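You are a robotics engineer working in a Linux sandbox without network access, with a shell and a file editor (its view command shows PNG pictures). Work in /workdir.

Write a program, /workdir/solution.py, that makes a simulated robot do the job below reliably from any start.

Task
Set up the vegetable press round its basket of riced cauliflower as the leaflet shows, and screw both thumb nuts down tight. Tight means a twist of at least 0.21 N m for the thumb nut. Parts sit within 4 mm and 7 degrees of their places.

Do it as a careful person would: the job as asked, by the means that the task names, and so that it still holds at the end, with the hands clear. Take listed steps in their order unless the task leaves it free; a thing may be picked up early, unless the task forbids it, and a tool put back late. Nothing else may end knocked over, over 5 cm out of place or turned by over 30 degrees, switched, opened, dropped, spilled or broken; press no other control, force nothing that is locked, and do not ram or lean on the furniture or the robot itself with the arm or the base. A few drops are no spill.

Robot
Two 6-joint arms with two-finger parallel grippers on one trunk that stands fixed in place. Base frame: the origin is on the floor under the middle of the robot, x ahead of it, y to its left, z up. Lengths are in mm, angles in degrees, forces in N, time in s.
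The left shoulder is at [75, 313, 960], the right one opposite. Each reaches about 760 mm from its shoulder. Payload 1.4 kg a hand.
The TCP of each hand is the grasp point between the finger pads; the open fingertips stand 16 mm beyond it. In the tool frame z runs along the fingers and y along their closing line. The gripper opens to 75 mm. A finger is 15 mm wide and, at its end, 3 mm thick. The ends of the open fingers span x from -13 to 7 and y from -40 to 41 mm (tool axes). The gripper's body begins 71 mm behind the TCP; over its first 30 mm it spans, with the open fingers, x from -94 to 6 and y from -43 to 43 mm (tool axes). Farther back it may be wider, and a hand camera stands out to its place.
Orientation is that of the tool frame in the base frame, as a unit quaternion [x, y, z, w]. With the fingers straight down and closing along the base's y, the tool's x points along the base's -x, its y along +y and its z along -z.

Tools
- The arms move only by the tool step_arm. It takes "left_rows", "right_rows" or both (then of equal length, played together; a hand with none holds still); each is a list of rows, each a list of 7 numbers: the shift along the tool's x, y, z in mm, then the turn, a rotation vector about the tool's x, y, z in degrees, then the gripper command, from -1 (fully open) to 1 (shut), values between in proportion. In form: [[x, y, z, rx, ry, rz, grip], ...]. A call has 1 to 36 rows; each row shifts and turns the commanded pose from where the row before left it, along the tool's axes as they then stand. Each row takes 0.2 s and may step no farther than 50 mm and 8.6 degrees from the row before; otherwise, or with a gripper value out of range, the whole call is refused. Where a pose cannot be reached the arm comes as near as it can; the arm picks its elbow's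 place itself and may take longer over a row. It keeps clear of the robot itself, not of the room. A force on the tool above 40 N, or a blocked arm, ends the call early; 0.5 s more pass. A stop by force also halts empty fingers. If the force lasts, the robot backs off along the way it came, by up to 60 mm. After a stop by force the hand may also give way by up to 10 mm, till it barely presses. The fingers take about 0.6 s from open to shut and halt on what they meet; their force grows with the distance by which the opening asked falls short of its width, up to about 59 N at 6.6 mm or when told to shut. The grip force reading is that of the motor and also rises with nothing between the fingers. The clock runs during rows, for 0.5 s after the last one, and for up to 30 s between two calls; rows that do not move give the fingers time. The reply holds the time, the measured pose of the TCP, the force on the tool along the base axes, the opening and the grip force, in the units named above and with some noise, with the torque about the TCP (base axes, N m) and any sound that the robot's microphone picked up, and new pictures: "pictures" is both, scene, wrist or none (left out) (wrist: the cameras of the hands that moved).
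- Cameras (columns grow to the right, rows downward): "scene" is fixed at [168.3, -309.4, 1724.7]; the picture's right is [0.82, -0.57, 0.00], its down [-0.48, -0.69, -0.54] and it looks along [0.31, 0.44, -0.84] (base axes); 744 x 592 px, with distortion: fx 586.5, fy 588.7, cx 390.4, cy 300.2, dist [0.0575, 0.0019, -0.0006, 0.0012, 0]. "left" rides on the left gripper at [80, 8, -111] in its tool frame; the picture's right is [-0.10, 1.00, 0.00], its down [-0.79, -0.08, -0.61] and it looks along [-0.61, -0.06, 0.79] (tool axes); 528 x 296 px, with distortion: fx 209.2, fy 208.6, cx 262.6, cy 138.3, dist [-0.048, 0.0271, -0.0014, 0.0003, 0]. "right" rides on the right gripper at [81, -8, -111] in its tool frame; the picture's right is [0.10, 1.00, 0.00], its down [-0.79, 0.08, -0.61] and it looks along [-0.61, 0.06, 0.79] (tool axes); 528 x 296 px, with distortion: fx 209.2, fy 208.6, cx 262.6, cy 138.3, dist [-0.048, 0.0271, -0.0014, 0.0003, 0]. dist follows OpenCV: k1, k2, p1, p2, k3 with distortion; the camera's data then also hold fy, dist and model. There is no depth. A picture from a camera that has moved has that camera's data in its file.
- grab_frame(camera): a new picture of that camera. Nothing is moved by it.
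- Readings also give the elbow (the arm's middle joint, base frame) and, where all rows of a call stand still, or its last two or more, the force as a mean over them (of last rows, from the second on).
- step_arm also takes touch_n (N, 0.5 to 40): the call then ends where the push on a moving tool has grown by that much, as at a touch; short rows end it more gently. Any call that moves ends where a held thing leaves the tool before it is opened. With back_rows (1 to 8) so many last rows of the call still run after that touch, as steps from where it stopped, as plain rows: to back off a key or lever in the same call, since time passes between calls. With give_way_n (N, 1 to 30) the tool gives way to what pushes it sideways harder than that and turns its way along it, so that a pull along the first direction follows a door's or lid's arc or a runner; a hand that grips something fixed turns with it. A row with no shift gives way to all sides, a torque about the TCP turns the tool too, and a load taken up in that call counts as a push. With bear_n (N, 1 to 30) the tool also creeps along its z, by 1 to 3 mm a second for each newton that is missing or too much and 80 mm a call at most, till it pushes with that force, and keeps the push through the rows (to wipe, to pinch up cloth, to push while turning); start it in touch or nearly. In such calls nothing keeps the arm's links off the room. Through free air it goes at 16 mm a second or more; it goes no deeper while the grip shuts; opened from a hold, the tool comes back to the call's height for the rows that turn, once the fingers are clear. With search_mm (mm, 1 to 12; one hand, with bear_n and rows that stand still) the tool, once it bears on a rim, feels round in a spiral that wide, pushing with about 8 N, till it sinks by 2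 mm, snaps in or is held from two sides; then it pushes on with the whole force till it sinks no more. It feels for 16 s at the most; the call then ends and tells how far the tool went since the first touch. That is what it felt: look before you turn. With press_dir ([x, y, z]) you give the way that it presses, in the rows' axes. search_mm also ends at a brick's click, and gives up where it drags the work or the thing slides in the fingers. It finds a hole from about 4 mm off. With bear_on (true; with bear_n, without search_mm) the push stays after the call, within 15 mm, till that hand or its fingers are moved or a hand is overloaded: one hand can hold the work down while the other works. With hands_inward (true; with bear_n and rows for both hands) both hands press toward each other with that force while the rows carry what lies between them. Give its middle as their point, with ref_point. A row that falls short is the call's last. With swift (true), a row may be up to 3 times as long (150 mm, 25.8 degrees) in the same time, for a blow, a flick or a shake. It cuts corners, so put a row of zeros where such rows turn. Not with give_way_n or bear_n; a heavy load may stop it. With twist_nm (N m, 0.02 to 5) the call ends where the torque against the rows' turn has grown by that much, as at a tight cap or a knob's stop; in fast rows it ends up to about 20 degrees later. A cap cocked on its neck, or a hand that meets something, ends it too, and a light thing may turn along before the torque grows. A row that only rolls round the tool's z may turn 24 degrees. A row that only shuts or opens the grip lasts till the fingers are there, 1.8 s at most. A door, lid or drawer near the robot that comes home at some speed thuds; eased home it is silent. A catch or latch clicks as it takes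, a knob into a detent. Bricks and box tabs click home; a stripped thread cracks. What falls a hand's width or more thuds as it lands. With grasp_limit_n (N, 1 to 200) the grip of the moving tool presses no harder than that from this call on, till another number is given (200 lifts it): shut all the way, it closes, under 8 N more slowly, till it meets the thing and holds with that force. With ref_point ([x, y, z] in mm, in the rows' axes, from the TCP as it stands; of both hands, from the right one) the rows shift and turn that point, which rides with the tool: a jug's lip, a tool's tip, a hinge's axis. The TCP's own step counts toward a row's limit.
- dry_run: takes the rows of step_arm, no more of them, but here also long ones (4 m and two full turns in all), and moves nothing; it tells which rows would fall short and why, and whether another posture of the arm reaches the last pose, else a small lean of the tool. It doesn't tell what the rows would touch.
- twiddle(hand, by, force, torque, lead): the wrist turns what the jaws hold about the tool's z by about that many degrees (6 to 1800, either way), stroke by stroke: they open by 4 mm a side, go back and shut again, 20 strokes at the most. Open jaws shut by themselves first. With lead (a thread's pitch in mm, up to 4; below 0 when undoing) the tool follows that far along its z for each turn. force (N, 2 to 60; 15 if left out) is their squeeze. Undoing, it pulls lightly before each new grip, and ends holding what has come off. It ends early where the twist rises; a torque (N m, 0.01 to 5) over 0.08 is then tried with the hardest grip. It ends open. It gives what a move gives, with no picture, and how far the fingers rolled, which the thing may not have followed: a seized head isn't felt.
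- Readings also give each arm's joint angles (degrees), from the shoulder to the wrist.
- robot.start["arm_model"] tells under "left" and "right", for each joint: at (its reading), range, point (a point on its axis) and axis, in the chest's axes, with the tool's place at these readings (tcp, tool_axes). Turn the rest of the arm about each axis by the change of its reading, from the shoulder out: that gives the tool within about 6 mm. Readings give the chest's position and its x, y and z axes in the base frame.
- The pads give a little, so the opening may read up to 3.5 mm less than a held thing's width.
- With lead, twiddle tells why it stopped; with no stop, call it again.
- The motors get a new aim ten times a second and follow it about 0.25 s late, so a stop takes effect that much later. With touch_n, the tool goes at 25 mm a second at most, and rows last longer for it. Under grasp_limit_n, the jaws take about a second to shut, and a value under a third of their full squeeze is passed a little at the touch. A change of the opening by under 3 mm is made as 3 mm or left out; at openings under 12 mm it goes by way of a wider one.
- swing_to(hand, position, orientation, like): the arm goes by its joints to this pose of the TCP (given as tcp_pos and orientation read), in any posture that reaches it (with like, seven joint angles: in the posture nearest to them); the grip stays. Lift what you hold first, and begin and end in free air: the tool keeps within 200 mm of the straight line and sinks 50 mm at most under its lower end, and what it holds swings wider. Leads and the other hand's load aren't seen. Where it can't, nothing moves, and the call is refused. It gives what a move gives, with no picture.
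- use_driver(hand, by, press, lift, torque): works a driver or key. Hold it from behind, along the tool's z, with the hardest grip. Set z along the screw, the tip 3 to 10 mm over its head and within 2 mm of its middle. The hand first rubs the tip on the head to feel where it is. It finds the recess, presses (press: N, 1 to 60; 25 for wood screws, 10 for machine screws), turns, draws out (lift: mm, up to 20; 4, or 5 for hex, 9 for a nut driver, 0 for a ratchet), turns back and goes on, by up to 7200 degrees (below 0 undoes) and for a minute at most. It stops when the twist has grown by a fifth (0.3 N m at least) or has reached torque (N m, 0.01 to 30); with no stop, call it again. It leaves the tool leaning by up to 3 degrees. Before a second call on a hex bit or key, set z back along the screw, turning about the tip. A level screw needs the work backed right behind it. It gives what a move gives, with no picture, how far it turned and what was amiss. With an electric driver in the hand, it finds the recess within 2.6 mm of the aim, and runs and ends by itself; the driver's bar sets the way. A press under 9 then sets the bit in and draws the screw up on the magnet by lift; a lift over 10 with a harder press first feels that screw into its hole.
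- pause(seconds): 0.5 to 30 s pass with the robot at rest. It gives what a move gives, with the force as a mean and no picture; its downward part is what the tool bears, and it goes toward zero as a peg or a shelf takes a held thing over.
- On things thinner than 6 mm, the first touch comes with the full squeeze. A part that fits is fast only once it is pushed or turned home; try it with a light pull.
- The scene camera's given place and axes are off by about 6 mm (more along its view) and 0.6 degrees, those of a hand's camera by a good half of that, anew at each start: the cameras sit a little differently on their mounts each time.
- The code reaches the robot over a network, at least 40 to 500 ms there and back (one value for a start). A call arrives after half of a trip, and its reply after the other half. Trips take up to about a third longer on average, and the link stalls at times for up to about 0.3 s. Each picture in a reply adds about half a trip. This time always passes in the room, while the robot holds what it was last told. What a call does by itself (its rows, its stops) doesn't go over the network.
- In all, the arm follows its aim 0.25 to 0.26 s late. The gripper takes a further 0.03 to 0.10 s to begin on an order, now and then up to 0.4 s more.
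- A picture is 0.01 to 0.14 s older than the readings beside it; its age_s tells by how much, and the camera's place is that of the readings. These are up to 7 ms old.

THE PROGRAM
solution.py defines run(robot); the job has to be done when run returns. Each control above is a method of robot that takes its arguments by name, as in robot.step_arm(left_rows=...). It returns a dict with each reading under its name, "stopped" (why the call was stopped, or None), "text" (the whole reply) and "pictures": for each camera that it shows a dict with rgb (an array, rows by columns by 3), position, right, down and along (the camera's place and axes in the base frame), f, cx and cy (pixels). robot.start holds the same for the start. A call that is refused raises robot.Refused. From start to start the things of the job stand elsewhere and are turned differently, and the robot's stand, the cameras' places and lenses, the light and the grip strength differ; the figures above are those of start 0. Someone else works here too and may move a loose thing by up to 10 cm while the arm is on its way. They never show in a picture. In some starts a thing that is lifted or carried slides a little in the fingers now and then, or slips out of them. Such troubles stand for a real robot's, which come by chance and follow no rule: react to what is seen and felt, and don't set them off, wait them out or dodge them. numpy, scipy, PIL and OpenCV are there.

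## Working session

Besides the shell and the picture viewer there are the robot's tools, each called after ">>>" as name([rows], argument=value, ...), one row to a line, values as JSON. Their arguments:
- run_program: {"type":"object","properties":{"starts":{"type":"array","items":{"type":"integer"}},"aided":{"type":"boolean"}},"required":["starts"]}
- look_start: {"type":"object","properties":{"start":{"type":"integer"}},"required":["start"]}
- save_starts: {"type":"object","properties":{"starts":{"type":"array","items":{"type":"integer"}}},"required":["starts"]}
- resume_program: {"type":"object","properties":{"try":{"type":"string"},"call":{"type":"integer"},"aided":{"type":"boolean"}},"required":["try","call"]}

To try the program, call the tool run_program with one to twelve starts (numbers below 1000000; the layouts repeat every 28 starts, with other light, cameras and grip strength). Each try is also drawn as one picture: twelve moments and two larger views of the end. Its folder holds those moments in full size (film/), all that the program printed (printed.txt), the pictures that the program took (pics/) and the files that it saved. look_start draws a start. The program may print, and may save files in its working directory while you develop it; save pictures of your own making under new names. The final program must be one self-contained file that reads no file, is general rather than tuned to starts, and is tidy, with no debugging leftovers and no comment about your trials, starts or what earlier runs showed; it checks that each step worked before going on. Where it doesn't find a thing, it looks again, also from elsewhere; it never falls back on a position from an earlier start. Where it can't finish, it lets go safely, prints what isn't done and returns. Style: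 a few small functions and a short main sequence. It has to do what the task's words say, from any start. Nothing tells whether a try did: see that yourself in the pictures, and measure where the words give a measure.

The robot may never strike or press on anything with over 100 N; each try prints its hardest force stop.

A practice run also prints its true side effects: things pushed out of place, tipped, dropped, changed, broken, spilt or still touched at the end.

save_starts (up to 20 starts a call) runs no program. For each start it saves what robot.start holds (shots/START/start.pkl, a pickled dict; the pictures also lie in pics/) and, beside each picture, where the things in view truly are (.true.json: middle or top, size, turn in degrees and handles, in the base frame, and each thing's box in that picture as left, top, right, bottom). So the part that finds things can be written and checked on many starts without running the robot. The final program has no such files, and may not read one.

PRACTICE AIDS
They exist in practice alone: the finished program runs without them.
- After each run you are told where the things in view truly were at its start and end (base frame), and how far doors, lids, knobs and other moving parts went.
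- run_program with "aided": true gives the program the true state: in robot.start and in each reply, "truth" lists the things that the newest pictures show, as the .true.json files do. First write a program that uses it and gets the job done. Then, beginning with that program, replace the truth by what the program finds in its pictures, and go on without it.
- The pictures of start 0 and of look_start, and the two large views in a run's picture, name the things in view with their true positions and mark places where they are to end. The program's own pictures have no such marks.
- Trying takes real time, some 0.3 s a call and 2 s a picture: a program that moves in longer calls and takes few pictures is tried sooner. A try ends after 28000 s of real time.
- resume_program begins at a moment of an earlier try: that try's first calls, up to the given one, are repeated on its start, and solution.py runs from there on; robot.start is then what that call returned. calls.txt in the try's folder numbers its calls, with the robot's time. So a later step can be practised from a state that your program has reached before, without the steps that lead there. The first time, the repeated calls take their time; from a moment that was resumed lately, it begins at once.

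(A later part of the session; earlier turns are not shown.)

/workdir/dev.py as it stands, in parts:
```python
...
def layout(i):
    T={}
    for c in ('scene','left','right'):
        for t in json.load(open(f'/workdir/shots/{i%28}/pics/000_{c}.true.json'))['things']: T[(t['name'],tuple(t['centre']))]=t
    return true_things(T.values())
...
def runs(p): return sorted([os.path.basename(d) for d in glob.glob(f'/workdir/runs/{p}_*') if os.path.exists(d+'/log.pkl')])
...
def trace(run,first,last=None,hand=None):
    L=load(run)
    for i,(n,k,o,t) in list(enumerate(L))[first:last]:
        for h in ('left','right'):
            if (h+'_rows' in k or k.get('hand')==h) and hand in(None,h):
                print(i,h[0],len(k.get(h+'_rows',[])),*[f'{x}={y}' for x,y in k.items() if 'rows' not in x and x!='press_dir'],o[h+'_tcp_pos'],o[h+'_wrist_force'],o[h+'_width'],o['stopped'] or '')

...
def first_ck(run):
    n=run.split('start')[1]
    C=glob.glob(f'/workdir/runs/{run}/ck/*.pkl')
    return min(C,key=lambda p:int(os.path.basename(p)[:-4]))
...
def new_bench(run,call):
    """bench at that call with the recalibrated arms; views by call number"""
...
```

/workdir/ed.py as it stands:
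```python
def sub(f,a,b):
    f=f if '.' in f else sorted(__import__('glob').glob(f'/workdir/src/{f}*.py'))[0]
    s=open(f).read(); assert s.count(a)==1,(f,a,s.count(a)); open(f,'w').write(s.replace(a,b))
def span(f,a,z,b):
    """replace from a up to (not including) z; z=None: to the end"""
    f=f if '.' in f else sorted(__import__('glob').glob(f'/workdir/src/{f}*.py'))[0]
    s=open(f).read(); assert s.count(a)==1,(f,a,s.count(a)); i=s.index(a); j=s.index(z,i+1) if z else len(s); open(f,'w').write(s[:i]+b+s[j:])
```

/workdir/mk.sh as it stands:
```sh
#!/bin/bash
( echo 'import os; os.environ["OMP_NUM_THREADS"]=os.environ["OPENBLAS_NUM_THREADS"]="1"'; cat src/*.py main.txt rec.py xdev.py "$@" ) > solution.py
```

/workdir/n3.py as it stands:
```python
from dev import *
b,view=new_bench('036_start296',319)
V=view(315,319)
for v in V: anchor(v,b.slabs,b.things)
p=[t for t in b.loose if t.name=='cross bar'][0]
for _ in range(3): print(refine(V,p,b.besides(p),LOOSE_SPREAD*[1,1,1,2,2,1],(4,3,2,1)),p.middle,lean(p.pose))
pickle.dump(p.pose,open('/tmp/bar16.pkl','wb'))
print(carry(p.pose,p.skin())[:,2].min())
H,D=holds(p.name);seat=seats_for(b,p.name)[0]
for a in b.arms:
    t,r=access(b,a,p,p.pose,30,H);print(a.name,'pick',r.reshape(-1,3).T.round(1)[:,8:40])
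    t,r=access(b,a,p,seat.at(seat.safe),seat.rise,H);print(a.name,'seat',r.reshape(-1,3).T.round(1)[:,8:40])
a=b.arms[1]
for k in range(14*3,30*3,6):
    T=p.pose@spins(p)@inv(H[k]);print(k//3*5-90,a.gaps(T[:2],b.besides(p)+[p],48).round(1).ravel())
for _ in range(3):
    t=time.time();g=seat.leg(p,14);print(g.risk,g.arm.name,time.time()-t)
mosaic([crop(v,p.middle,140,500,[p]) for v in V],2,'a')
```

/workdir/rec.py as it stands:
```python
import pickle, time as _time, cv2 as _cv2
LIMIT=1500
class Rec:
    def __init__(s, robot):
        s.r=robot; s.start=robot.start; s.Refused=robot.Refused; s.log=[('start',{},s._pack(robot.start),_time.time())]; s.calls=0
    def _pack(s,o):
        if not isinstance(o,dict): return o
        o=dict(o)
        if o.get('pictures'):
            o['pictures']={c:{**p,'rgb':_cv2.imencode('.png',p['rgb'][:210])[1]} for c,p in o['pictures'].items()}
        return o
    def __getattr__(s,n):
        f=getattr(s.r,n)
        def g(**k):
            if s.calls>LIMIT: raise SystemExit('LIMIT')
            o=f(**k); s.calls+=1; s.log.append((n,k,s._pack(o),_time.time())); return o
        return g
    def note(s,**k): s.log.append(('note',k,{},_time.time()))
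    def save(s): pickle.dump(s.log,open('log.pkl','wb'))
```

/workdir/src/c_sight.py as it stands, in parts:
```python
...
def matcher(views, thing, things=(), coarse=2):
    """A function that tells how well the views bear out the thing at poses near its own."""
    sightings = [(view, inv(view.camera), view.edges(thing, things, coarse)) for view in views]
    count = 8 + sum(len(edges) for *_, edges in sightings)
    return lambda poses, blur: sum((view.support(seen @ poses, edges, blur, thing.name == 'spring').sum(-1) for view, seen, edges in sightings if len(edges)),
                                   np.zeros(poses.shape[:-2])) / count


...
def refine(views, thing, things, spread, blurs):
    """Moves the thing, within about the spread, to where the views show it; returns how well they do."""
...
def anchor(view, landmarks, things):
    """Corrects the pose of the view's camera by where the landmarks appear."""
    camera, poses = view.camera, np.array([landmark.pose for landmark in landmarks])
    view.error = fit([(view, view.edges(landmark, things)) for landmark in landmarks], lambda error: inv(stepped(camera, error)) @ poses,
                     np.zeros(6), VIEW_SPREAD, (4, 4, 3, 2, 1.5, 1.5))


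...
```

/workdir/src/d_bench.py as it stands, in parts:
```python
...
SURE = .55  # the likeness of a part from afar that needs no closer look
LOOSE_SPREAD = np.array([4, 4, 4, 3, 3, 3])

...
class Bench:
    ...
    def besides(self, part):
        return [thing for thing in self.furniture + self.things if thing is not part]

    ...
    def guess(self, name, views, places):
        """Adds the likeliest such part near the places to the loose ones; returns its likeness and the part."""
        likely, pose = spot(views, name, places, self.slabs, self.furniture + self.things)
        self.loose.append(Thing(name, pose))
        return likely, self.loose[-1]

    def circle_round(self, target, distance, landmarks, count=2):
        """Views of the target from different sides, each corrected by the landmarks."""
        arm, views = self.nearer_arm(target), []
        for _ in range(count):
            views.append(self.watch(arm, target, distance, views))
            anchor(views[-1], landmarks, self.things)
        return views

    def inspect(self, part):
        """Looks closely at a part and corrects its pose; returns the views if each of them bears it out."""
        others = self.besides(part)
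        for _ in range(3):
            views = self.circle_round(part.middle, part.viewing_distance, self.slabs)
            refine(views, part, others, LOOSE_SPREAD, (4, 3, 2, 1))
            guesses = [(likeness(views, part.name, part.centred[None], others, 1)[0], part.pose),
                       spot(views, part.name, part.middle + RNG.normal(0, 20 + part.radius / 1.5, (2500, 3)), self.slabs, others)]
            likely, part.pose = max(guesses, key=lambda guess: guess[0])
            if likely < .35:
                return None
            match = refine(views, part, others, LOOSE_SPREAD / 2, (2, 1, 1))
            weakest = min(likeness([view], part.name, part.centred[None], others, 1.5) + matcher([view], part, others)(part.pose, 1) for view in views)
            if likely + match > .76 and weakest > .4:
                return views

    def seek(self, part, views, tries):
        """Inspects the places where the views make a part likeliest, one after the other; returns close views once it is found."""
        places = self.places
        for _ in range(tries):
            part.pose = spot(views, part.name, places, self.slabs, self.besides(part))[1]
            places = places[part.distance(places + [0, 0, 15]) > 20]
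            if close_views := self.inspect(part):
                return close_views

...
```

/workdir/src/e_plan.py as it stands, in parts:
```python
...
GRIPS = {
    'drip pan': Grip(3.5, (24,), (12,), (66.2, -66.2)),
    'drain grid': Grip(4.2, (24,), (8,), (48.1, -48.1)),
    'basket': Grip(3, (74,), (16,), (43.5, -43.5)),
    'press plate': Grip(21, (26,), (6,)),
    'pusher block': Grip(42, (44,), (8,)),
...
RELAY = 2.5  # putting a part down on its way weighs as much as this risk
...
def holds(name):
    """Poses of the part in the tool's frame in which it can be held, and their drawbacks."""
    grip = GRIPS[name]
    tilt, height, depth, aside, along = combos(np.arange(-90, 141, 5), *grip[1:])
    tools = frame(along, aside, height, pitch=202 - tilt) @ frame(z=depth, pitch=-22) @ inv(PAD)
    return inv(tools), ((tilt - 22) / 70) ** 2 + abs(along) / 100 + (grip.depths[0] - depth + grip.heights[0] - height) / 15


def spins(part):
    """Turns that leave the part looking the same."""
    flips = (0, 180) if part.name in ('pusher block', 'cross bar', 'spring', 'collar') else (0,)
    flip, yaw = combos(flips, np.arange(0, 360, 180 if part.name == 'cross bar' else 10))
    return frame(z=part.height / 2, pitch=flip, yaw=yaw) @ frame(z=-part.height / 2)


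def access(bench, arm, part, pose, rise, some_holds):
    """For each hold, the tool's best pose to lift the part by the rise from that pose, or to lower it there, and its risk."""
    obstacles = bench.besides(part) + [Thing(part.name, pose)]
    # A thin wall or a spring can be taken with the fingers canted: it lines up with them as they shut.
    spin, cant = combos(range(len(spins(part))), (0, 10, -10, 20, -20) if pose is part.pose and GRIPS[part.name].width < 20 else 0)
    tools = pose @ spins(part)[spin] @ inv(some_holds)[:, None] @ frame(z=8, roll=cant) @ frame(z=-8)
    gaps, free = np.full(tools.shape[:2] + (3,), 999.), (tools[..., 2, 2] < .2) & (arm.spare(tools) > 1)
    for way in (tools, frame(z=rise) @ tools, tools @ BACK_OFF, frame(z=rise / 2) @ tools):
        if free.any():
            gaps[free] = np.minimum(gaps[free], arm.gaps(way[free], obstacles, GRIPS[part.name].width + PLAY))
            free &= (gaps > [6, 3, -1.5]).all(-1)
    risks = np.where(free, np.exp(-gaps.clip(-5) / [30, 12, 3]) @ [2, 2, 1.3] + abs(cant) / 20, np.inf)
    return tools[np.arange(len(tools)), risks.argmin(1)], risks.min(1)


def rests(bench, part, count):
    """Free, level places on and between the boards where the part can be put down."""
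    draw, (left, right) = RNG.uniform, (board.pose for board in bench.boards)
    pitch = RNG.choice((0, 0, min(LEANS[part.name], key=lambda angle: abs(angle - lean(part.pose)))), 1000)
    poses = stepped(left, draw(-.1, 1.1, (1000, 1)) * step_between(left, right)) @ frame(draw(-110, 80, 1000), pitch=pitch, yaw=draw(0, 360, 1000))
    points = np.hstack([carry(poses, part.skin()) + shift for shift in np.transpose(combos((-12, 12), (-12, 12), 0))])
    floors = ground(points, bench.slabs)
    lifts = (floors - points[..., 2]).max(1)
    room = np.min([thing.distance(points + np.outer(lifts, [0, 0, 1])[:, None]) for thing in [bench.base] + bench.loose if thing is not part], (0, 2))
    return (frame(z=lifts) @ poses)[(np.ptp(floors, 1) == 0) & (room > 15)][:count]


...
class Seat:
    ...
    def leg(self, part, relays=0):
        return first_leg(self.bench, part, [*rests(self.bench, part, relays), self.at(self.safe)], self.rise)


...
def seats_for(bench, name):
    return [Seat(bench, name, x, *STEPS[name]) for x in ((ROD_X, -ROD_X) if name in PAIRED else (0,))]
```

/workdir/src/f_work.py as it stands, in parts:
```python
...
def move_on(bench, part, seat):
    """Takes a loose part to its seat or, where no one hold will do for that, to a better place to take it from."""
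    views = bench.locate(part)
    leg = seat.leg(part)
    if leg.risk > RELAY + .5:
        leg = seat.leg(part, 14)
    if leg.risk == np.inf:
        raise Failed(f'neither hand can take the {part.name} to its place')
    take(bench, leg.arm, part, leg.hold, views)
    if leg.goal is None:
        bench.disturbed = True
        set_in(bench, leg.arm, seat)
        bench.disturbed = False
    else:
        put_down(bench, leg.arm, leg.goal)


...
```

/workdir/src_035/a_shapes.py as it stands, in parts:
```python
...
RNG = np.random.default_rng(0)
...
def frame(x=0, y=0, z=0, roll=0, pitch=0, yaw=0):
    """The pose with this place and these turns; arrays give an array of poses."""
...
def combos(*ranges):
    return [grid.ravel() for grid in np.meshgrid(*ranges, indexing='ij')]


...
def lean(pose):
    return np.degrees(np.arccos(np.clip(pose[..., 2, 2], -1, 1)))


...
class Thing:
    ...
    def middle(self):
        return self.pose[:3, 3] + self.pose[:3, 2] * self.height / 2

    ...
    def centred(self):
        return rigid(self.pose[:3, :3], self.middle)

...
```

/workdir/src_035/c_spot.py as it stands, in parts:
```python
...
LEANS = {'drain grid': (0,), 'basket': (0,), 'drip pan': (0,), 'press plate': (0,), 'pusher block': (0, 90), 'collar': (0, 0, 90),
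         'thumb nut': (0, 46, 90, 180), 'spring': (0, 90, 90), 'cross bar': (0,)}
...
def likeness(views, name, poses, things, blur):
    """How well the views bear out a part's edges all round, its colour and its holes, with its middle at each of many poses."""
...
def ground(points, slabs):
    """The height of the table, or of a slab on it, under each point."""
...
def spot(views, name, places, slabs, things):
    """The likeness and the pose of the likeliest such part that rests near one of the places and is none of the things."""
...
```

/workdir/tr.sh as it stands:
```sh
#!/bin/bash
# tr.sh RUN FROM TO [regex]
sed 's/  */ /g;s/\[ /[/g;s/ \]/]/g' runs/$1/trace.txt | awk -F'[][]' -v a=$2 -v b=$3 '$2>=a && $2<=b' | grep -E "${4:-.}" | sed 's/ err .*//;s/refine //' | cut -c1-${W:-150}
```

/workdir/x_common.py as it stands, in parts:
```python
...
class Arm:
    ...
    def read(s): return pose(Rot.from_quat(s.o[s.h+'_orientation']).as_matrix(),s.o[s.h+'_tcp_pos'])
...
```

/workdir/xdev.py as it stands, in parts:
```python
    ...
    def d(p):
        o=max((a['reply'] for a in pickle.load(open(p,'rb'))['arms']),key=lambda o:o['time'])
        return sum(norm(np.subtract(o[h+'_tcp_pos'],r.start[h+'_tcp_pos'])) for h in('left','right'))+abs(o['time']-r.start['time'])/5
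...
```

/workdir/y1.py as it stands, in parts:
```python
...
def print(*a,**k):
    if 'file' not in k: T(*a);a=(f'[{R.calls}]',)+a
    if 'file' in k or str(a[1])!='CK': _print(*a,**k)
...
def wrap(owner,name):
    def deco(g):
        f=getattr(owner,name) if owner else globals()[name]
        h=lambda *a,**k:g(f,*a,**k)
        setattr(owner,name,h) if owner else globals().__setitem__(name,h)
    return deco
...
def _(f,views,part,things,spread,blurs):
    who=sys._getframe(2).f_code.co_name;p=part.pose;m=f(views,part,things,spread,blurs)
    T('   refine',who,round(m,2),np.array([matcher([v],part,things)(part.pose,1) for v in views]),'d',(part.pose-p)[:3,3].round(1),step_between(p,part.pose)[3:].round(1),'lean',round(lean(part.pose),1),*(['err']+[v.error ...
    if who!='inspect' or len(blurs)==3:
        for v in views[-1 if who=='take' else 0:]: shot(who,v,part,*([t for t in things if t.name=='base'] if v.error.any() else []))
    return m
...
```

```bash
cd /workdir; python3 - <<'E'
from ed import *
span('d',"    def inspect(self, part):","    def seek(",'''    def examine(self, part, views):
        """Corrects a part's pose by close views of it; tells how well they all bear it out, and how well the weakest does."""
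        others, guesses = self.besides(part), []
        nearby = part.middle + RNG.normal(0, 20 + part.radius / 1.5, (2500, 3))
        for likely, part.pose in (0, part.pose), spot(views, part.name, nearby, self.slabs, others):
            match = refine(views, part, others, ROLLING_SPREAD if part.name == 'cross bar' else LOOSE_SPREAD / (2 if likely else 1), (3, 2, 2, 1, 1))
            guesses.append((max(likely, likeness(views, part.name, part.centred[None], others, 1)[0]), match, part.pose))
        likely, match, part.pose = max(guesses, key=lambda guess: guess[0] + guess[1])
        weakest = min(likeness([view], part.name, part.centred[None], others, 1.5)[0] + matcher([view], part, others)(part.pose, 1) for view in views)
        return likely + match / 3, weakest

    def inspect(self, part):
        """Looks closely at a part, from other sides again if in doubt; returns the views if they bear it out."""
        for _ in range(3):
            views = self.circle_round(part.middle, part.viewing_distance, self.slabs)
            merit, weakest = self.examine(part, views)
            if merit < .4:
                return None
            if merit > .53 and weakest > .4:
                return views

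''')
sub('d',"LOOSE_SPREAD = np.array([4, 4, 4, 3, 3, 3])","LOOSE_SPREAD, ROLLING_SPREAD = np.array([[4, 4, 4, 3, 3, 3], [4, 4, 4, 8, 2, 2]])")
sub('e',"""    # A thin wall or a spring can be taken with the fingers canted: it lines up with them as they shut.
    spin, cant = combos(range(len(spins(part))), (0, 10, -10, 20, -20) if pose is part.pose and GRIPS[part.name].width < 20 else 0)
""","""    # A thin wall, a spring or the bar can be taken with the fingers canted: it lines up with them as they shut.
    yielding = pose is part.pose and (GRIPS[part.name].width < 20 or part.name == 'cross bar')
    spin, cant = combos(range(len(spins(part))), (0, 10, -10, 20, -20) if yielding else 0)
""")
sub('e',"pitch = RNG.choice((0, 0, min(LEANS[part.name], key=lambda angle: abs(angle - lean(part.pose)))), 1000)",
 "pitch = RNG.choice([0] + [angle for angle in LEANS[part.name] if angle < lean(part.pose) + 20], 1000)")
E
cat > n4.py <<'E'
"""examine on recorded inspections"""
from dev import *
import re
for run in sum([runs(p) for p in sys.argv[3:]],[])[int(sys.argv[1])::2]:
    if not glob.glob(f'runs/{run}/ck') or not os.path.exists(f'lab/cal/{run}.pkl') and run<'037': continue
    L=open(f'runs/{run}/trace.txt').read().split('\n');first=int(os.path.basename(first_ck(run))[:-4]);last=None;count={}
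    for i,l in enumerate(L):
        m=re.match(r'\[(\d+)\]\s+spot (.*) 2 2500 ([-\d.]+) \[(.*)\] (\d+)',l)
        if not m or not re.search(sys.argv[2],m[2]): continue
        c,name,at=int(m[1]),m[2],np.array(m[4].split(),float);count[name]=count.get(name,0)+1
        if count[name]>8: continue
        ck=max(c,first)
        b,view=new_bench(run,ck);V=view(c-6,c)[-2:]
        P=[t for t in b.loose if t.name==name]
        if not P: continue
        p=min(P,key=lambda t:norm(t.middle-at))
        if norm(p.middle-at)>30: p.pose=frame(*(at-p.middle)[:2]+10)@p.pose
        for v in V: anchor(v,b.slabs,b.things)
        t=time.time();r=b.examine(p,V);t=time.time()-t
        T=min((x for x in layout(int(run[9:])) if x.name==name),key=lambda x:norm(x.middle-p.middle));n=re.match(r'\[(\d+)\]\s+refine inspect ([-\d.]+) .*lean ([\d.]+)',L[i+1])
        print(run,c,name,'old',m[3],*(n.group(2,3) if n and n[1]==m[1] else '--'),'new',np.round(r,2),round(matcher(V,p,b.besides(p))(p.pose,1),2),round(lean(p.pose)),'true',T.raw['tilt'],(p.middle-T.raw['centre']).round(),f'{t:.1f}s',flush=True)
E
sleep 200; cat /tmp/plan0.txt /tmp/plan1.txt; python3 n4.py 0 bar 033 034 035 036
```

```text
 0 bas:l55/2.3, bar:r10/4.0,l30/0.9, 14s
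 2 16s
 4 16s
 6 20s
 8 18s
10 bar:r-10/4.2,l30/0.9, 19s
12 20s
14 bar:r5/4.4,l40/1.3, 17s
16 pan:l45/4.2, bar:r-15/7.1,r-30/3.7, spr:r40/2.7, 16s
18 bar:r20/4.7,l35/1.0, spr110:l110/2.8, nut83:l-75/4.2, 21s
20 19s
22 18s
24 bar:r-5/4.4,l35/1.2, nut95:l-70/3.8, 21s
26 18s
033_start224 275 cross bar old 0.55 0.53 3.4 new [0.74 0.81] 0.54 7 true 6 [-1.  0. -1.] 2.0s
033_start224 309 cross bar old 0.82 0.72 0.4 new [1.05 1.35] 0.72 1 true 6 [-89. 135.  -0.] 1.8s
033_start241 318 cross bar old 0.64 0.58 4.5 new [0.84 0.95] 0.58 5 true 5 [-1.  1. -0.] 1.7s
033_start241 347 cross bar old 0.87 0.75 0.7 new [1.13 1.47] 0.75 1 true 5 [ 36. 168.   1.] 1.9s
033_start247 292 cross bar old 0.77 0.56 0.5 new [0.95 1.02] 0.55 0 true 0 [-1. -2. -1.] 1.8s
033_start247 320 cross bar old 0.83 0.67 1.0 new [1.05 1.31] 0.67 1 true 0 [-48. 109.  -0.] 1.9s
034_start281 300 cross bar old 0.71 0.73 3.4 new [0.99 1.09] 0.73 3 true 3 [ 0. -0.  0.] 1.9s
034_start285 265 cross bar old 0.77 0.64 0.8 new [0.99 1.25] 0.64 1 true 0 [-1.  1. -0.] 1.8s
034_start288 294 cross bar old 0.84 0.69 0.2 new [1.07 1.38] 0.69 1 true 0 [ 1.  0. -0.] 1.9s
035_start282 303 cross bar old 0.63 0.58 3.2 new [0.82 0.88] 0.56 4 true 4 [ 2. -0. -1.] 1.9s
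035_start291 311 cross bar old 0.71 0.65 1.3 new [0.93 1.01] 0.65 0 true 0 [ 1. -0. -1.] 1.8s
035_start297 362 cross bar old 0.73 0.58 2.2 new [0.93 0.87] 0.61 8 true 5 [-0.  4.  0.] 1.9s
035_start297 386 cross bar old 0.79 0.73 0.6 new [1.02 1.14] 0.72 0 true 5 [ 40. 140.   1.] 1.9s
035_start305 291 cross bar old 0.57 0.49 2.2 new [0.77 0.88] 0.6 6 true 9 [1. 0. 1.] 1.9s
035_start305 317 cross bar old 0.82 0.78 0.8 new [1.09 1.15] 0.78 1 true 9 [109. 117.   0.] 1.9s
035_start318 303 cross bar old 0.82 0.68 0.7 new [1.05 1.33] 0.68 1 true 0 [ 2. -1. -1.] 1.7s
035_start318 333 cross bar old 0.71 0.75 0.1 new [0.95 1.06] 0.75 0 true 0 [ 71. 155.  -0.] 1.9s
036_start296 72 cross bar old 0.49 0.33 0.7 new [0.68 0.76] 0.5 16 true 14 [-0. -1. -1.] 1.8s
036_start296 303 cross bar old 0.69 0.36 1.1 new [0.86 0.67] 0.52 16 true 14 [-0. -1. -1.] 1.8s
036_start296 311 cross bar old 0.63 0.47 9.0 new [0.81 0.65] 0.47 14 true 14 [-1. -1. -1.] 1.8s
036_start296 319 cross bar old 0.7 0.52 16.3 new [0.9  1.01] 0.54 16 true 14 [-0. -1. -1.] 1.8s
036_start296 323 cross bar old 0.65 0.41 15.5 new [0.81 0.88] 0.41 15 true 14 [-1. -1. -1.] 1.7s
036_start296 327 cross bar old 0.7 0.52 18.9 new [0.9  0.93] 0.52 18 true 14 [ 0. -1. -0.] 1.7s
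036_start296 331 cross bar old 0.62 0.46 17.0 new [0.81 0.7 ] 0.47 14 true 14 [-1. -1. -1.] 1.8s
036_start296 335 cross bar old 0.67 0.5 16.4 new [0.89 0.87] 0.52 16 true 14 [-0. -1. -0.] 1.7s
036_start307 378 cross bar old 0.65 0.54 1.7 new [0.82 0.97] 0.52 7 true 0 [1. 1. 0.] 1.7s
036_start307 386 cross bar old 0.79 0.62 0.5 new [1.   1.03] 0.62 1 true 0 [16. 81. -0.] 1.7s
036_start319 302 cross bar old 0.59 0.24 0.9 new [0.64 0.85] 0.58 1 true 0 [-0.  0.  0.] 1.8s
036_start319 315 cross bar old 0.75 0.6 0.7 new [0.94 0.94] 0.6 1 true 0 [ 0. -0. -0.] 1.7s
036_start325 326 cross bar old 0.71 0.62 3.9 new [0.91 1.14] 0.61 5 true 5 [-1.  2.  0.] 1.9s
036_start325 351 cross bar old 0.8 0.8 0.6 new [1.07 1.41] 0.8 1 true 5 [ 60. 132.   2.] 1.8s
```

```bash
cd /workdir; python3 n4.py 0 'spring|collar|nut|block|pan|basket' 033 034 035 036 > /tmp/n4_0.txt 2>&1 & sleep 100; python3 n4.py 1 'spring|collar|nut|block|pan|basket' 034 036 > /tmp/n4_1.txt 2>&1 ; cat /tmp/plan1.txt; wc -l /tmp/n4_*.txt
```

```text
 1 18s
 3 bar:r0/5.6,l35/2.5, 18s
 5 col39:l-60/4.3, nut59:l-50/3.4, 23s
 7 bar:r45/3.1, col26:l-55/3.1, nut85:l95/2.5, 17s
 9 20s
11 15s
13 17s
15 bar:r0/3.7,l15/0.7, spr89:r-55/2.9, 19s
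17 bar:r5/4.9,l45/1.9, 14s
19 15s
21 16s
23 bar:r0/4.2,l40/1.2, 23s
25 bar:r0/4.0,r35/0.9, spr93:l-50/2.3, 26s
27 34s
   89 /tmp/n4_0.txt
   90 /tmp/n4_1.txt
  179 total
```

```bash
cd /workdir; sleep 150; cat > n5.py <<'E'
import re,numpy as np,collections
S=collections.defaultdict(list)
for f in '01':
  for l in open(f'/tmp/n4_{f}.txt'):
    m=re.match(r'(\S+) (\d+) (.*) old (\S+) (\S+) (\S+) new \[(.*?)\] (\S+) (\d+) true (\d+) \[(.*)\]',l)
    if not m: print(l);continue
    merit,weak=map(float,m[7].split());d=np.array(m[11].split(),float)
    odd=(m[5]=='-')!=(merit<.4) or (merit>=.4 and (merit<.6 or weak<.5)) or (m[5]!='-' and (abs(float(m[6])-int(m[9]))>8 or abs(float(m[5])-float(m[8]))>.06)) or 2.9<np.linalg.norm(d)<15
    if odd: print(' '.join(l.split()))
    S[m[3]].append(merit)
for n,s in S.items(): print(n,len(s),np.percentile(s,[0,10,50]))
E
python3 n5.py
```

```text
033_start224 236 pusher block old 0.95 0.66 0.2 new [1.16 1.21] 0.65 0 true 0 [ 1. 2. -2.] 0.8s
033_start241 172 basket old 0.7 0.49 0.3 new [0.82 1.01] 0.51 0 true 0 [1. 3. 1.] 0.8s
033_start241 274 pusher block old 0.71 0.39 1.6 new [1.12 1.06] 0.59 1 true 0 [-0. 3. -1.] 0.6s
033_start241 617 collar old 0.1 - - new [0.73 0.16] 0.42 3 true 0 [ 0. 0. -0.] 0.5s
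033_start241 669 collar old 0.16 - - new [1.02 1.08] 0.52 6 true 0 [-1. 1. 2.] 0.6s
033_start241 673 collar old 0.1 - - new [0.85 0.45] 0.51 5 true 0 [-0. 1. 1.] 0.6s
033_start247 72 spring old 0.66 0.33 1.9 new [0.76 0.78] 0.33 2 true 0 [ 1. -3. 1.] 0.7s
033_start247 252 pusher block old 0.86 0.54 0.2 new [0.99 0.92] 0.5 0 true 0 [ 2. 1. -2.] 0.6s
033_start251 68 spring old 0.69 0.49 1.9 new [0.86 1.01] 0.49 1 true 0 [ 2. -3. 0.] 0.6s
033_start251 73 spring old 0.52 0.28 2.0 new [0.58 0.69] 0.28 1 true 0 [-1. -1. 1.] 0.6s
034_start281 258 pusher block old 0.92 0.61 0.8 new [1.12 1.19] 0.59 1 true 0 [ 2. -2. -2.] 0.6s
034_start294 260 pusher block old 0.87 0.58 0.7 new [1.12 1.18] 0.57 0 true 0 [ 0. -3. -1.] 1.1s
034_start294 571 pusher block old 0.4 0.3 75.1 new [ 0.51 -0.02] 0.33 76 true 0 [ 236. -168. 21.] 0.8s
034_start294 575 pusher block old 0.33 - - new [0.42 0. ] 0.19 105 true 0 [141. -62. -1.] 0.7s
034_start294 585 pusher block old 0.4 0.26 30.2 new [0.51 0. ] 0.26 28 true 0 [ 65. -306. 22.] 0.8s
034_start294 589 pusher block old 0.25 - - new [ 0.41 -0.01] 0.19 86 true 0 [ 217. -359. -12.] 0.7s
035_start282 72 drip pan old 0.44 0.19 10.6 new [0.5 0.05] 0.21 8 true 0 [ 0. -14. 8.] 1.3s
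035_start282 157 basket old 0.56 0.39 1.2 new [0.69 0.7 ] 0.39 1 true 0 [ 3. -1. 1.] 1.1s
035_start282 258 pusher block old 0.89 0.55 0.5 new [1.1 1.01] 0.55 0 true 0 [ 2. -2. -2.] 0.9s
034_start283 474 spring old 0.63 0.39 2.5 new [0.73 0.78] 0.32 2 true 0 [ 1. -0. 0.] 1.0s
034_start286 247 pusher block old 0.75 0.52 0.4 new [0.92 1.06] 0.56 0 true 0 [-2. -1. -2.] 0.7s
034_start290 67 spring old 0.65 0.47 0.8 new [0.8 0.96] 0.49 4 true 0 [ 3. -1. -0.] 1.0s
034_start290 151 basket old 0.61 0.47 0.5 new [0.83 1.01] 0.47 0 true 0 [ 2. -2. 1.] 1.1s
034_start290 229 pusher block old 0.82 0.48 0.3 new [0.99 0.97] 0.5 0 true 0 [ 2. -3. -2.] 0.8s
034_start290 329 spring old 0.66 0.48 1.5 new [0.8 0.98] 0.48 0 true 0 [ 3. -1. -1.] 0.9s
034_start298 618 thumb nut old 0.72 0.43 2.9 new [0.83 0.15] 0.42 3 true 0 [-88. -29. 0.] 0.5s
036_start296 248 pusher block old 0.72 0.63 0.7 new [1.15 1.13] 0.61 0 true 0 [ 0. -3. -2.] 0.6s
036_start307 68 spring old 0.66 0.42 3.4 new [0.79 0.8 ] 0.42 4 true 0 [ 3. -2. 0.] 0.6s
036_start307 78 drip pan old 0.72 0.51 0.6 new [0.87 0.99] 0.51 1 true 0 [ 3. -1. 1.] 0.9s
036_start307 297 pusher block old 0.83 0.56 0.7 new [1.01 1.09] 0.54 1 true 0 [ 2. 1. -2.] 0.6s
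036_start307 447 spring old 0.62 0.36 6.3 new [0.74 0.83] 0.36 4 true 0 [ 3. -2. -1.] 0.6s
036_start307 670 thumb nut old 0.58 0.4 44.8 new [0.67 0.78] 0.38 45 true 46 [ 3. 0. -0.] 0.6s
036_start325 78 spring old 0.52 0.31 0.6 new [0.79 0.91] 0.39 2 true 0 [-2. 2. 0.] 0.6s
036_start325 282 pusher block old 0.8 0.45 0.7 new [1.05 1.14] 0.56 0 true 0 [ 1. 3. -1.] 0.6s
spring 59 [0.58 0.69 0.78]
drip pan 19 [0.5   0.738 0.86 ]
basket 19 [0.69  0.744 0.81 ]
pusher block 23 [0.36  0.412 1.05 ]
collar 36 [0.   0.22 0.99]
thumb nut 23 [0.67  0.772 0.86 ]
```

```bash
cd /workdir; pkill -f n4.py; python3 - <<'E'
from ed import *
sub('d',"merit > .53 and","merit > .5 and")
E
python3 n3.py | tail -3; cat > n6.py <<'E'
from dev import *
b,view=new_bench('036_start322',1072)
print([(t.name,t.middle.round()) for t in b.loose],[t.name for t in b.fitted])
p=[t for t in b.loose if t.name=='thumb nut'][0]
for x,y in ((371,381),(300,-200),(520,-100),(250,450)):
  for seat in seats_for(b,p.name):
    p.pose=frame(x,y,ground(np.array([[x,y,0.]]),b.slabs)[0]+21,pitch=179);s=''
    for k in range(4):
        t=time.time();g=seat.leg(p,14);s+=f" {g.arm.name[0]}{(180-np.degrees(np.arctan2(g.hold[2,0],g.hold[2,2]))+180)%360-180:.0f}/{g.risk:.1f}->{'seat' if g.goal is None else round(lean(g.goal))} {time.time()-t:.0f}s,"
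        if g.goal is None or g.risk>99: break
        p.pose=g.goal
    print(x,y,seat.x,s,flush=True)
E
python3 n6.py
```

```text
2.9024657484737753 right 0.7468814849853516
2.9024657484737753 right 0.6683061122894287
2.9024657484737753 right 0.6786820888519287
[('thumb nut', array([401., -46., 758.])), ('thumb nut', array([419., 336., 758.]))] ['drip pan', 'drain grid', 'basket', 'press plate', 'pusher block', 'cross bar', 'spring', 'spring', 'collar', 'collar']
371 381 95  l-90/inf->179 3s,
371 381 -95  l-90/inf->179 3s,
300 -200 95  l-90/inf->179 2s,
300 -200 -95  l-90/inf->179 3s,
520 -100 95  l-90/inf->179 2s,
520 -100 -95  l-90/inf->179 3s,
250 450 95  l-90/inf->179 3s,
250 450 -95  l-90/inf->179 3s,
```

```bash
cd /workdir; cat > n7.py <<'E'
from dev import *
b,view=new_bench('036_start322',1072)
p=[t for t in b.loose if t.name=='thumb nut'][1];x,y=371,381
p.pose=frame(x,y,ground(np.array([[x,y,0.]]),b.slabs)[0]+21,pitch=179)
H,D=holds(p.name);seat=seats_for(b,p.name)[0];tilts=np.arange(-90,141,5)
def show(tag,r):
    r=r.reshape(len(tilts),-1).min(1);k=np.isfinite(r);print(tag,*(f'{t}:{x:.1f}' for t,x in zip(tilts[k],r[k])))
for a in b.arms:
    show(a.name+' pick',access(b,a,p,p.pose,30,H)[1])
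    show(a.name+' seat',access(b,a,p,seat.at(seat.safe),seat.rise,H)[1])
R=rests(b,p,14);print([(round(lean(r)),*r[:2,3].round()) for r in R])
for r in R[:8]:
    for a in b.arms: show(f'{round(lean(r))} '+a.name,access(b,a,p,r,30,H)[1])
E
python3 n7.py
```

```text
left pick
left seat -75:0.9 -70:0.7 -65:0.7 -60:0.6 -55:0.5 -50:0.4 -45:0.4 -40:0.4 -35:0.4 -30:0.9 30:0.4 35:0.2 40:0.2 45:0.2 50:0.2 55:0.2 60:0.2 65:0.2 70:0.2 75:0.2 80:0.2 85:0.2 90:0.2 95:0.3 100:1.9
right pick
right seat 65:0.4 70:0.3 75:0.2 80:0.2 85:0.2 90:0.2 95:0.2 100:0.3
[(180, np.float64(349.0), np.float64(437.0)), (90, np.float64(479.0), np.float64(-122.0)), (46, np.float64(358.0), np.float64(-172.0)), (0, np.float64(343.0), np.float64(486.0)), (0, np.float64(491.0), np.float64(366.0)), (0, np.float64(369.0), np.float64(-193.0)), (0, np.float64(415.0), np.float64(-139.0)), (180, np.float64(428.0), np.float64(-184.0)), (46, np.float64(430.0), np.float64(-93.0)), (90, np.float64(525.0), np.float64(36.0)), (90, np.float64(483.0), np.float64(-164.0)), (180, np.float64(526.0), np.float64(366.0)), (90, np.float64(359.0), np.float64(394.0)), (0, np.float64(375.0), np.float64(485.0))]
180 left 140:2.5
180 right
90 left -90:1.3 -85:1.2 -80:1.2 -75:1.2 -70:1.3 -65:1.3 -60:1.4 -55:1.6 -50:2.3 70:2.6 75:1.6 80:1.1 85:0.9 90:0.9 95:1.0 100:1.1 105:1.3 110:1.4 115:1.7 120:2.2 125:3.1
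90 right 80:1.8 85:0.4 90:0.3 95:0.2 100:0.2 105:0.2 110:0.2 115:0.2 120:0.2 125:0.2 130:0.3 135:0.4 140:1.1
46 left 60:1.5 65:1.1 70:0.8 75:0.7 80:0.6 85:0.6 90:0.7 95:1.0 100:1.5
46 right -85:1.4 -80:0.8 -75:0.6 -70:0.6 -65:0.6 -60:0.6 -55:0.7 -50:0.7 -45:0.7 -40:0.7 -35:0.8 -30:1.0 -25:1.2 -20:1.5 -15:1.9 -10:2.5 10:1.0 15:0.4 20:0.3 25:0.2 30:0.2 35:0.2 40:0.2 45:0.2 50:0.2 55:0.2 60:0.2 65:0.2 70:0.3 75:0.4 80:0.5 85:0.6 90:0.7 95:1.0 100:1.5
0 left -45:2.0 -40:0.5 -35:0.3 -30:0.2 -25:0.2 -20:0.2 -15:0.2 -10:0.2 -5:0.2 0:0.2 5:0.2 10:0.2 15:0.2 20:0.2 25:0.2 30:0.2 35:0.2 40:0.2 45:0.3 50:0.6 55:1.6
0 right
0 left -40:1.1 -35:0.4 -30:0.3 -25:0.2 -20:0.2 -15:0.2 -10:0.2 -5:0.2 0:0.2 5:0.2 10:0.2 15:0.2 20:0.2 25:0.2 30:0.2 35:0.2 40:0.2 45:0.4 50:0.9
0 right
0 left -35:2.0 -30:1.6 -25:1.8 -20:2.2 30:1.0 35:0.6 40:0.5 45:0.4 50:0.6 55:1.6
0 right -45:2.9 -40:0.7 -35:0.3 -30:0.2 -25:0.2 -20:0.2 -15:0.2 -10:0.2 -5:0.2 0:0.2 5:0.2 10:0.2 15:0.2 20:0.2 25:0.2 30:0.2 35:0.2 40:0.2 45:0.3 50:0.6 55:1.6
0 left -40:2.0 -35:0.9 -30:0.7 -25:1.0 -20:1.3 -15:1.5 -10:1.9 20:2.1 25:0.7 30:0.5 35:0.4 40:0.3 45:0.3 50:0.6 55:1.6
0 right -40:1.1 -35:0.4 -30:0.3 -25:0.2 -20:0.2 -15:0.2 -10:0.2 -5:0.2 0:0.2 5:0.2 10:0.2 15:0.2 20:0.2 25:0.2 30:0.2 35:0.2 40:0.2 45:0.3 50:0.6 55:1.6
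180 left
180 right
```

```bash
cd /workdir; python3 - <<'E'
from ed import *
sub('e',"""    grip = GRIPS[name]
    tilt, height, depth, aside, along = combos(np.arange(-90, 141, 5), *grip[1:])""","""    grip, tilts = GRIPS[name], np.arange(-160, 200, 5) if 180 in LEANS[name] else np.arange(-90, 141, 5)
    tilt, height, depth, aside, along = combos(tilts, *grip[1:])""")
sub('f',"""    if leg.risk > RELAY + .5:
        leg = seat.leg(part, 14)
    if leg.risk == np.inf:
""","""    for bearable, relays in (RELAY + .5, 14), (5 * RELAY, 50):
        if leg.risk > bearable:
            leg = seat.leg(part, relays)
    if leg.risk == np.inf:
""")
E
python3 n6.py; W=170 ./tr.sh 036_start322 340 362
```

```text
[('thumb nut', array([401., -46., 758.])), ('thumb nut', array([419., 336., 758.]))] ['drip pan', 'drain grid', 'basket', 'press plate', 'pusher block', 'cross bar', 'spring', 'spring', 'collar', 'collar']
371 381 95  l145/9.2->100 4s, l75/1.1->seat 3s,
371 381 -95  l145/16.3->105 4s, l115/5.4->90 4s, r60/0.7->seat 3s,
300 -200 95  r175/19.8->180 3s, r145/9.2->100 4s, r85/1.4->seat 4s,
300 -200 -95  l-160/inf->179 4s,
520 -100 95  r145/9.5->100 4s, r85/1.4->seat 4s,
520 -100 -95  r145/9.9->100 4s, r95/2.6->seat 4s,
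250 450 95  l150/19.4->175 4s, r140/8.9->95 4s, r80/1.2->seat 4s,
250 450 -95  l145/10.6->95 3s, l85/1.6->seat 4s,
[342] lower set_in 15.4 left 1.9 5 calls [0.7 -0.2 2.5] [465.5 170.1 842.5]
[349] sits_at 0.6 [0.62 0.53] d [1.7 -1.1 -0.9] [-0.4 1.4 -0.] lean 1.4
[349] CK 349 pusher block
[349] == cross bar
[354] inspect 0.57 [0.55 0.54] d [3.3 -1.9 -1.4] [-3. -0.3 0.6] lean 4.1
[354] spot cross bar 2 2500 0.53 [442. -303. 756.] 4
[354] inspect 0.57 [0.55 0.55] d [-0. -0.5 0.1] [0.4 -0. 0.4] lean 4.2
[354] Trying again: neither hand can take the cross bar to its place.
[358] inspect 0.61 [0.57 0.6] d [-0.3 0.2 0.1] [0.4 0.1 -0.] lean 4.7
[358] spot cross bar 2 2500 0.59 [441. -304. 756.] 4
[358] inspect 0.61 [0.56 0.6] d [0.8 0.5 0.1] [-0.5 0.1 1.3] lean 4.4
[358] take cross bar right tilt 10 [441. -304. 756.] 4
[361] take 0.58 [0.51 0.56 0.56] d [0.7 1.3 -0.4] [-0.4 -0. 0.2] lean 4.7
```

```bash
cd /workdir; grep -n "inspect" y1.py; sed -i "s/if who!='inspect' or len(blurs)==3:/if True:/" y1.py; cat >> y1.py <<'E'
@wrap(Bench,'examine')
def _(f,b,part,views):
    r=f(b,part,views);T('   examined',part.name,np.round(r,2),part.middle.round(),round(lean(part.pose)));return r
E
./mk.sh y1.py; python3 -c "import ast;ast.parse(open('solution.py').read())"; rm -rf src_036; cp -r src src_036; pgrep -a python; du -sh runs; df -h . | tail -1
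```

```text
29:    if who!='inspect' or len(blurs)==3:
5.2G	runs
/dev/vda        252G  7.7G   74G  10% /
```

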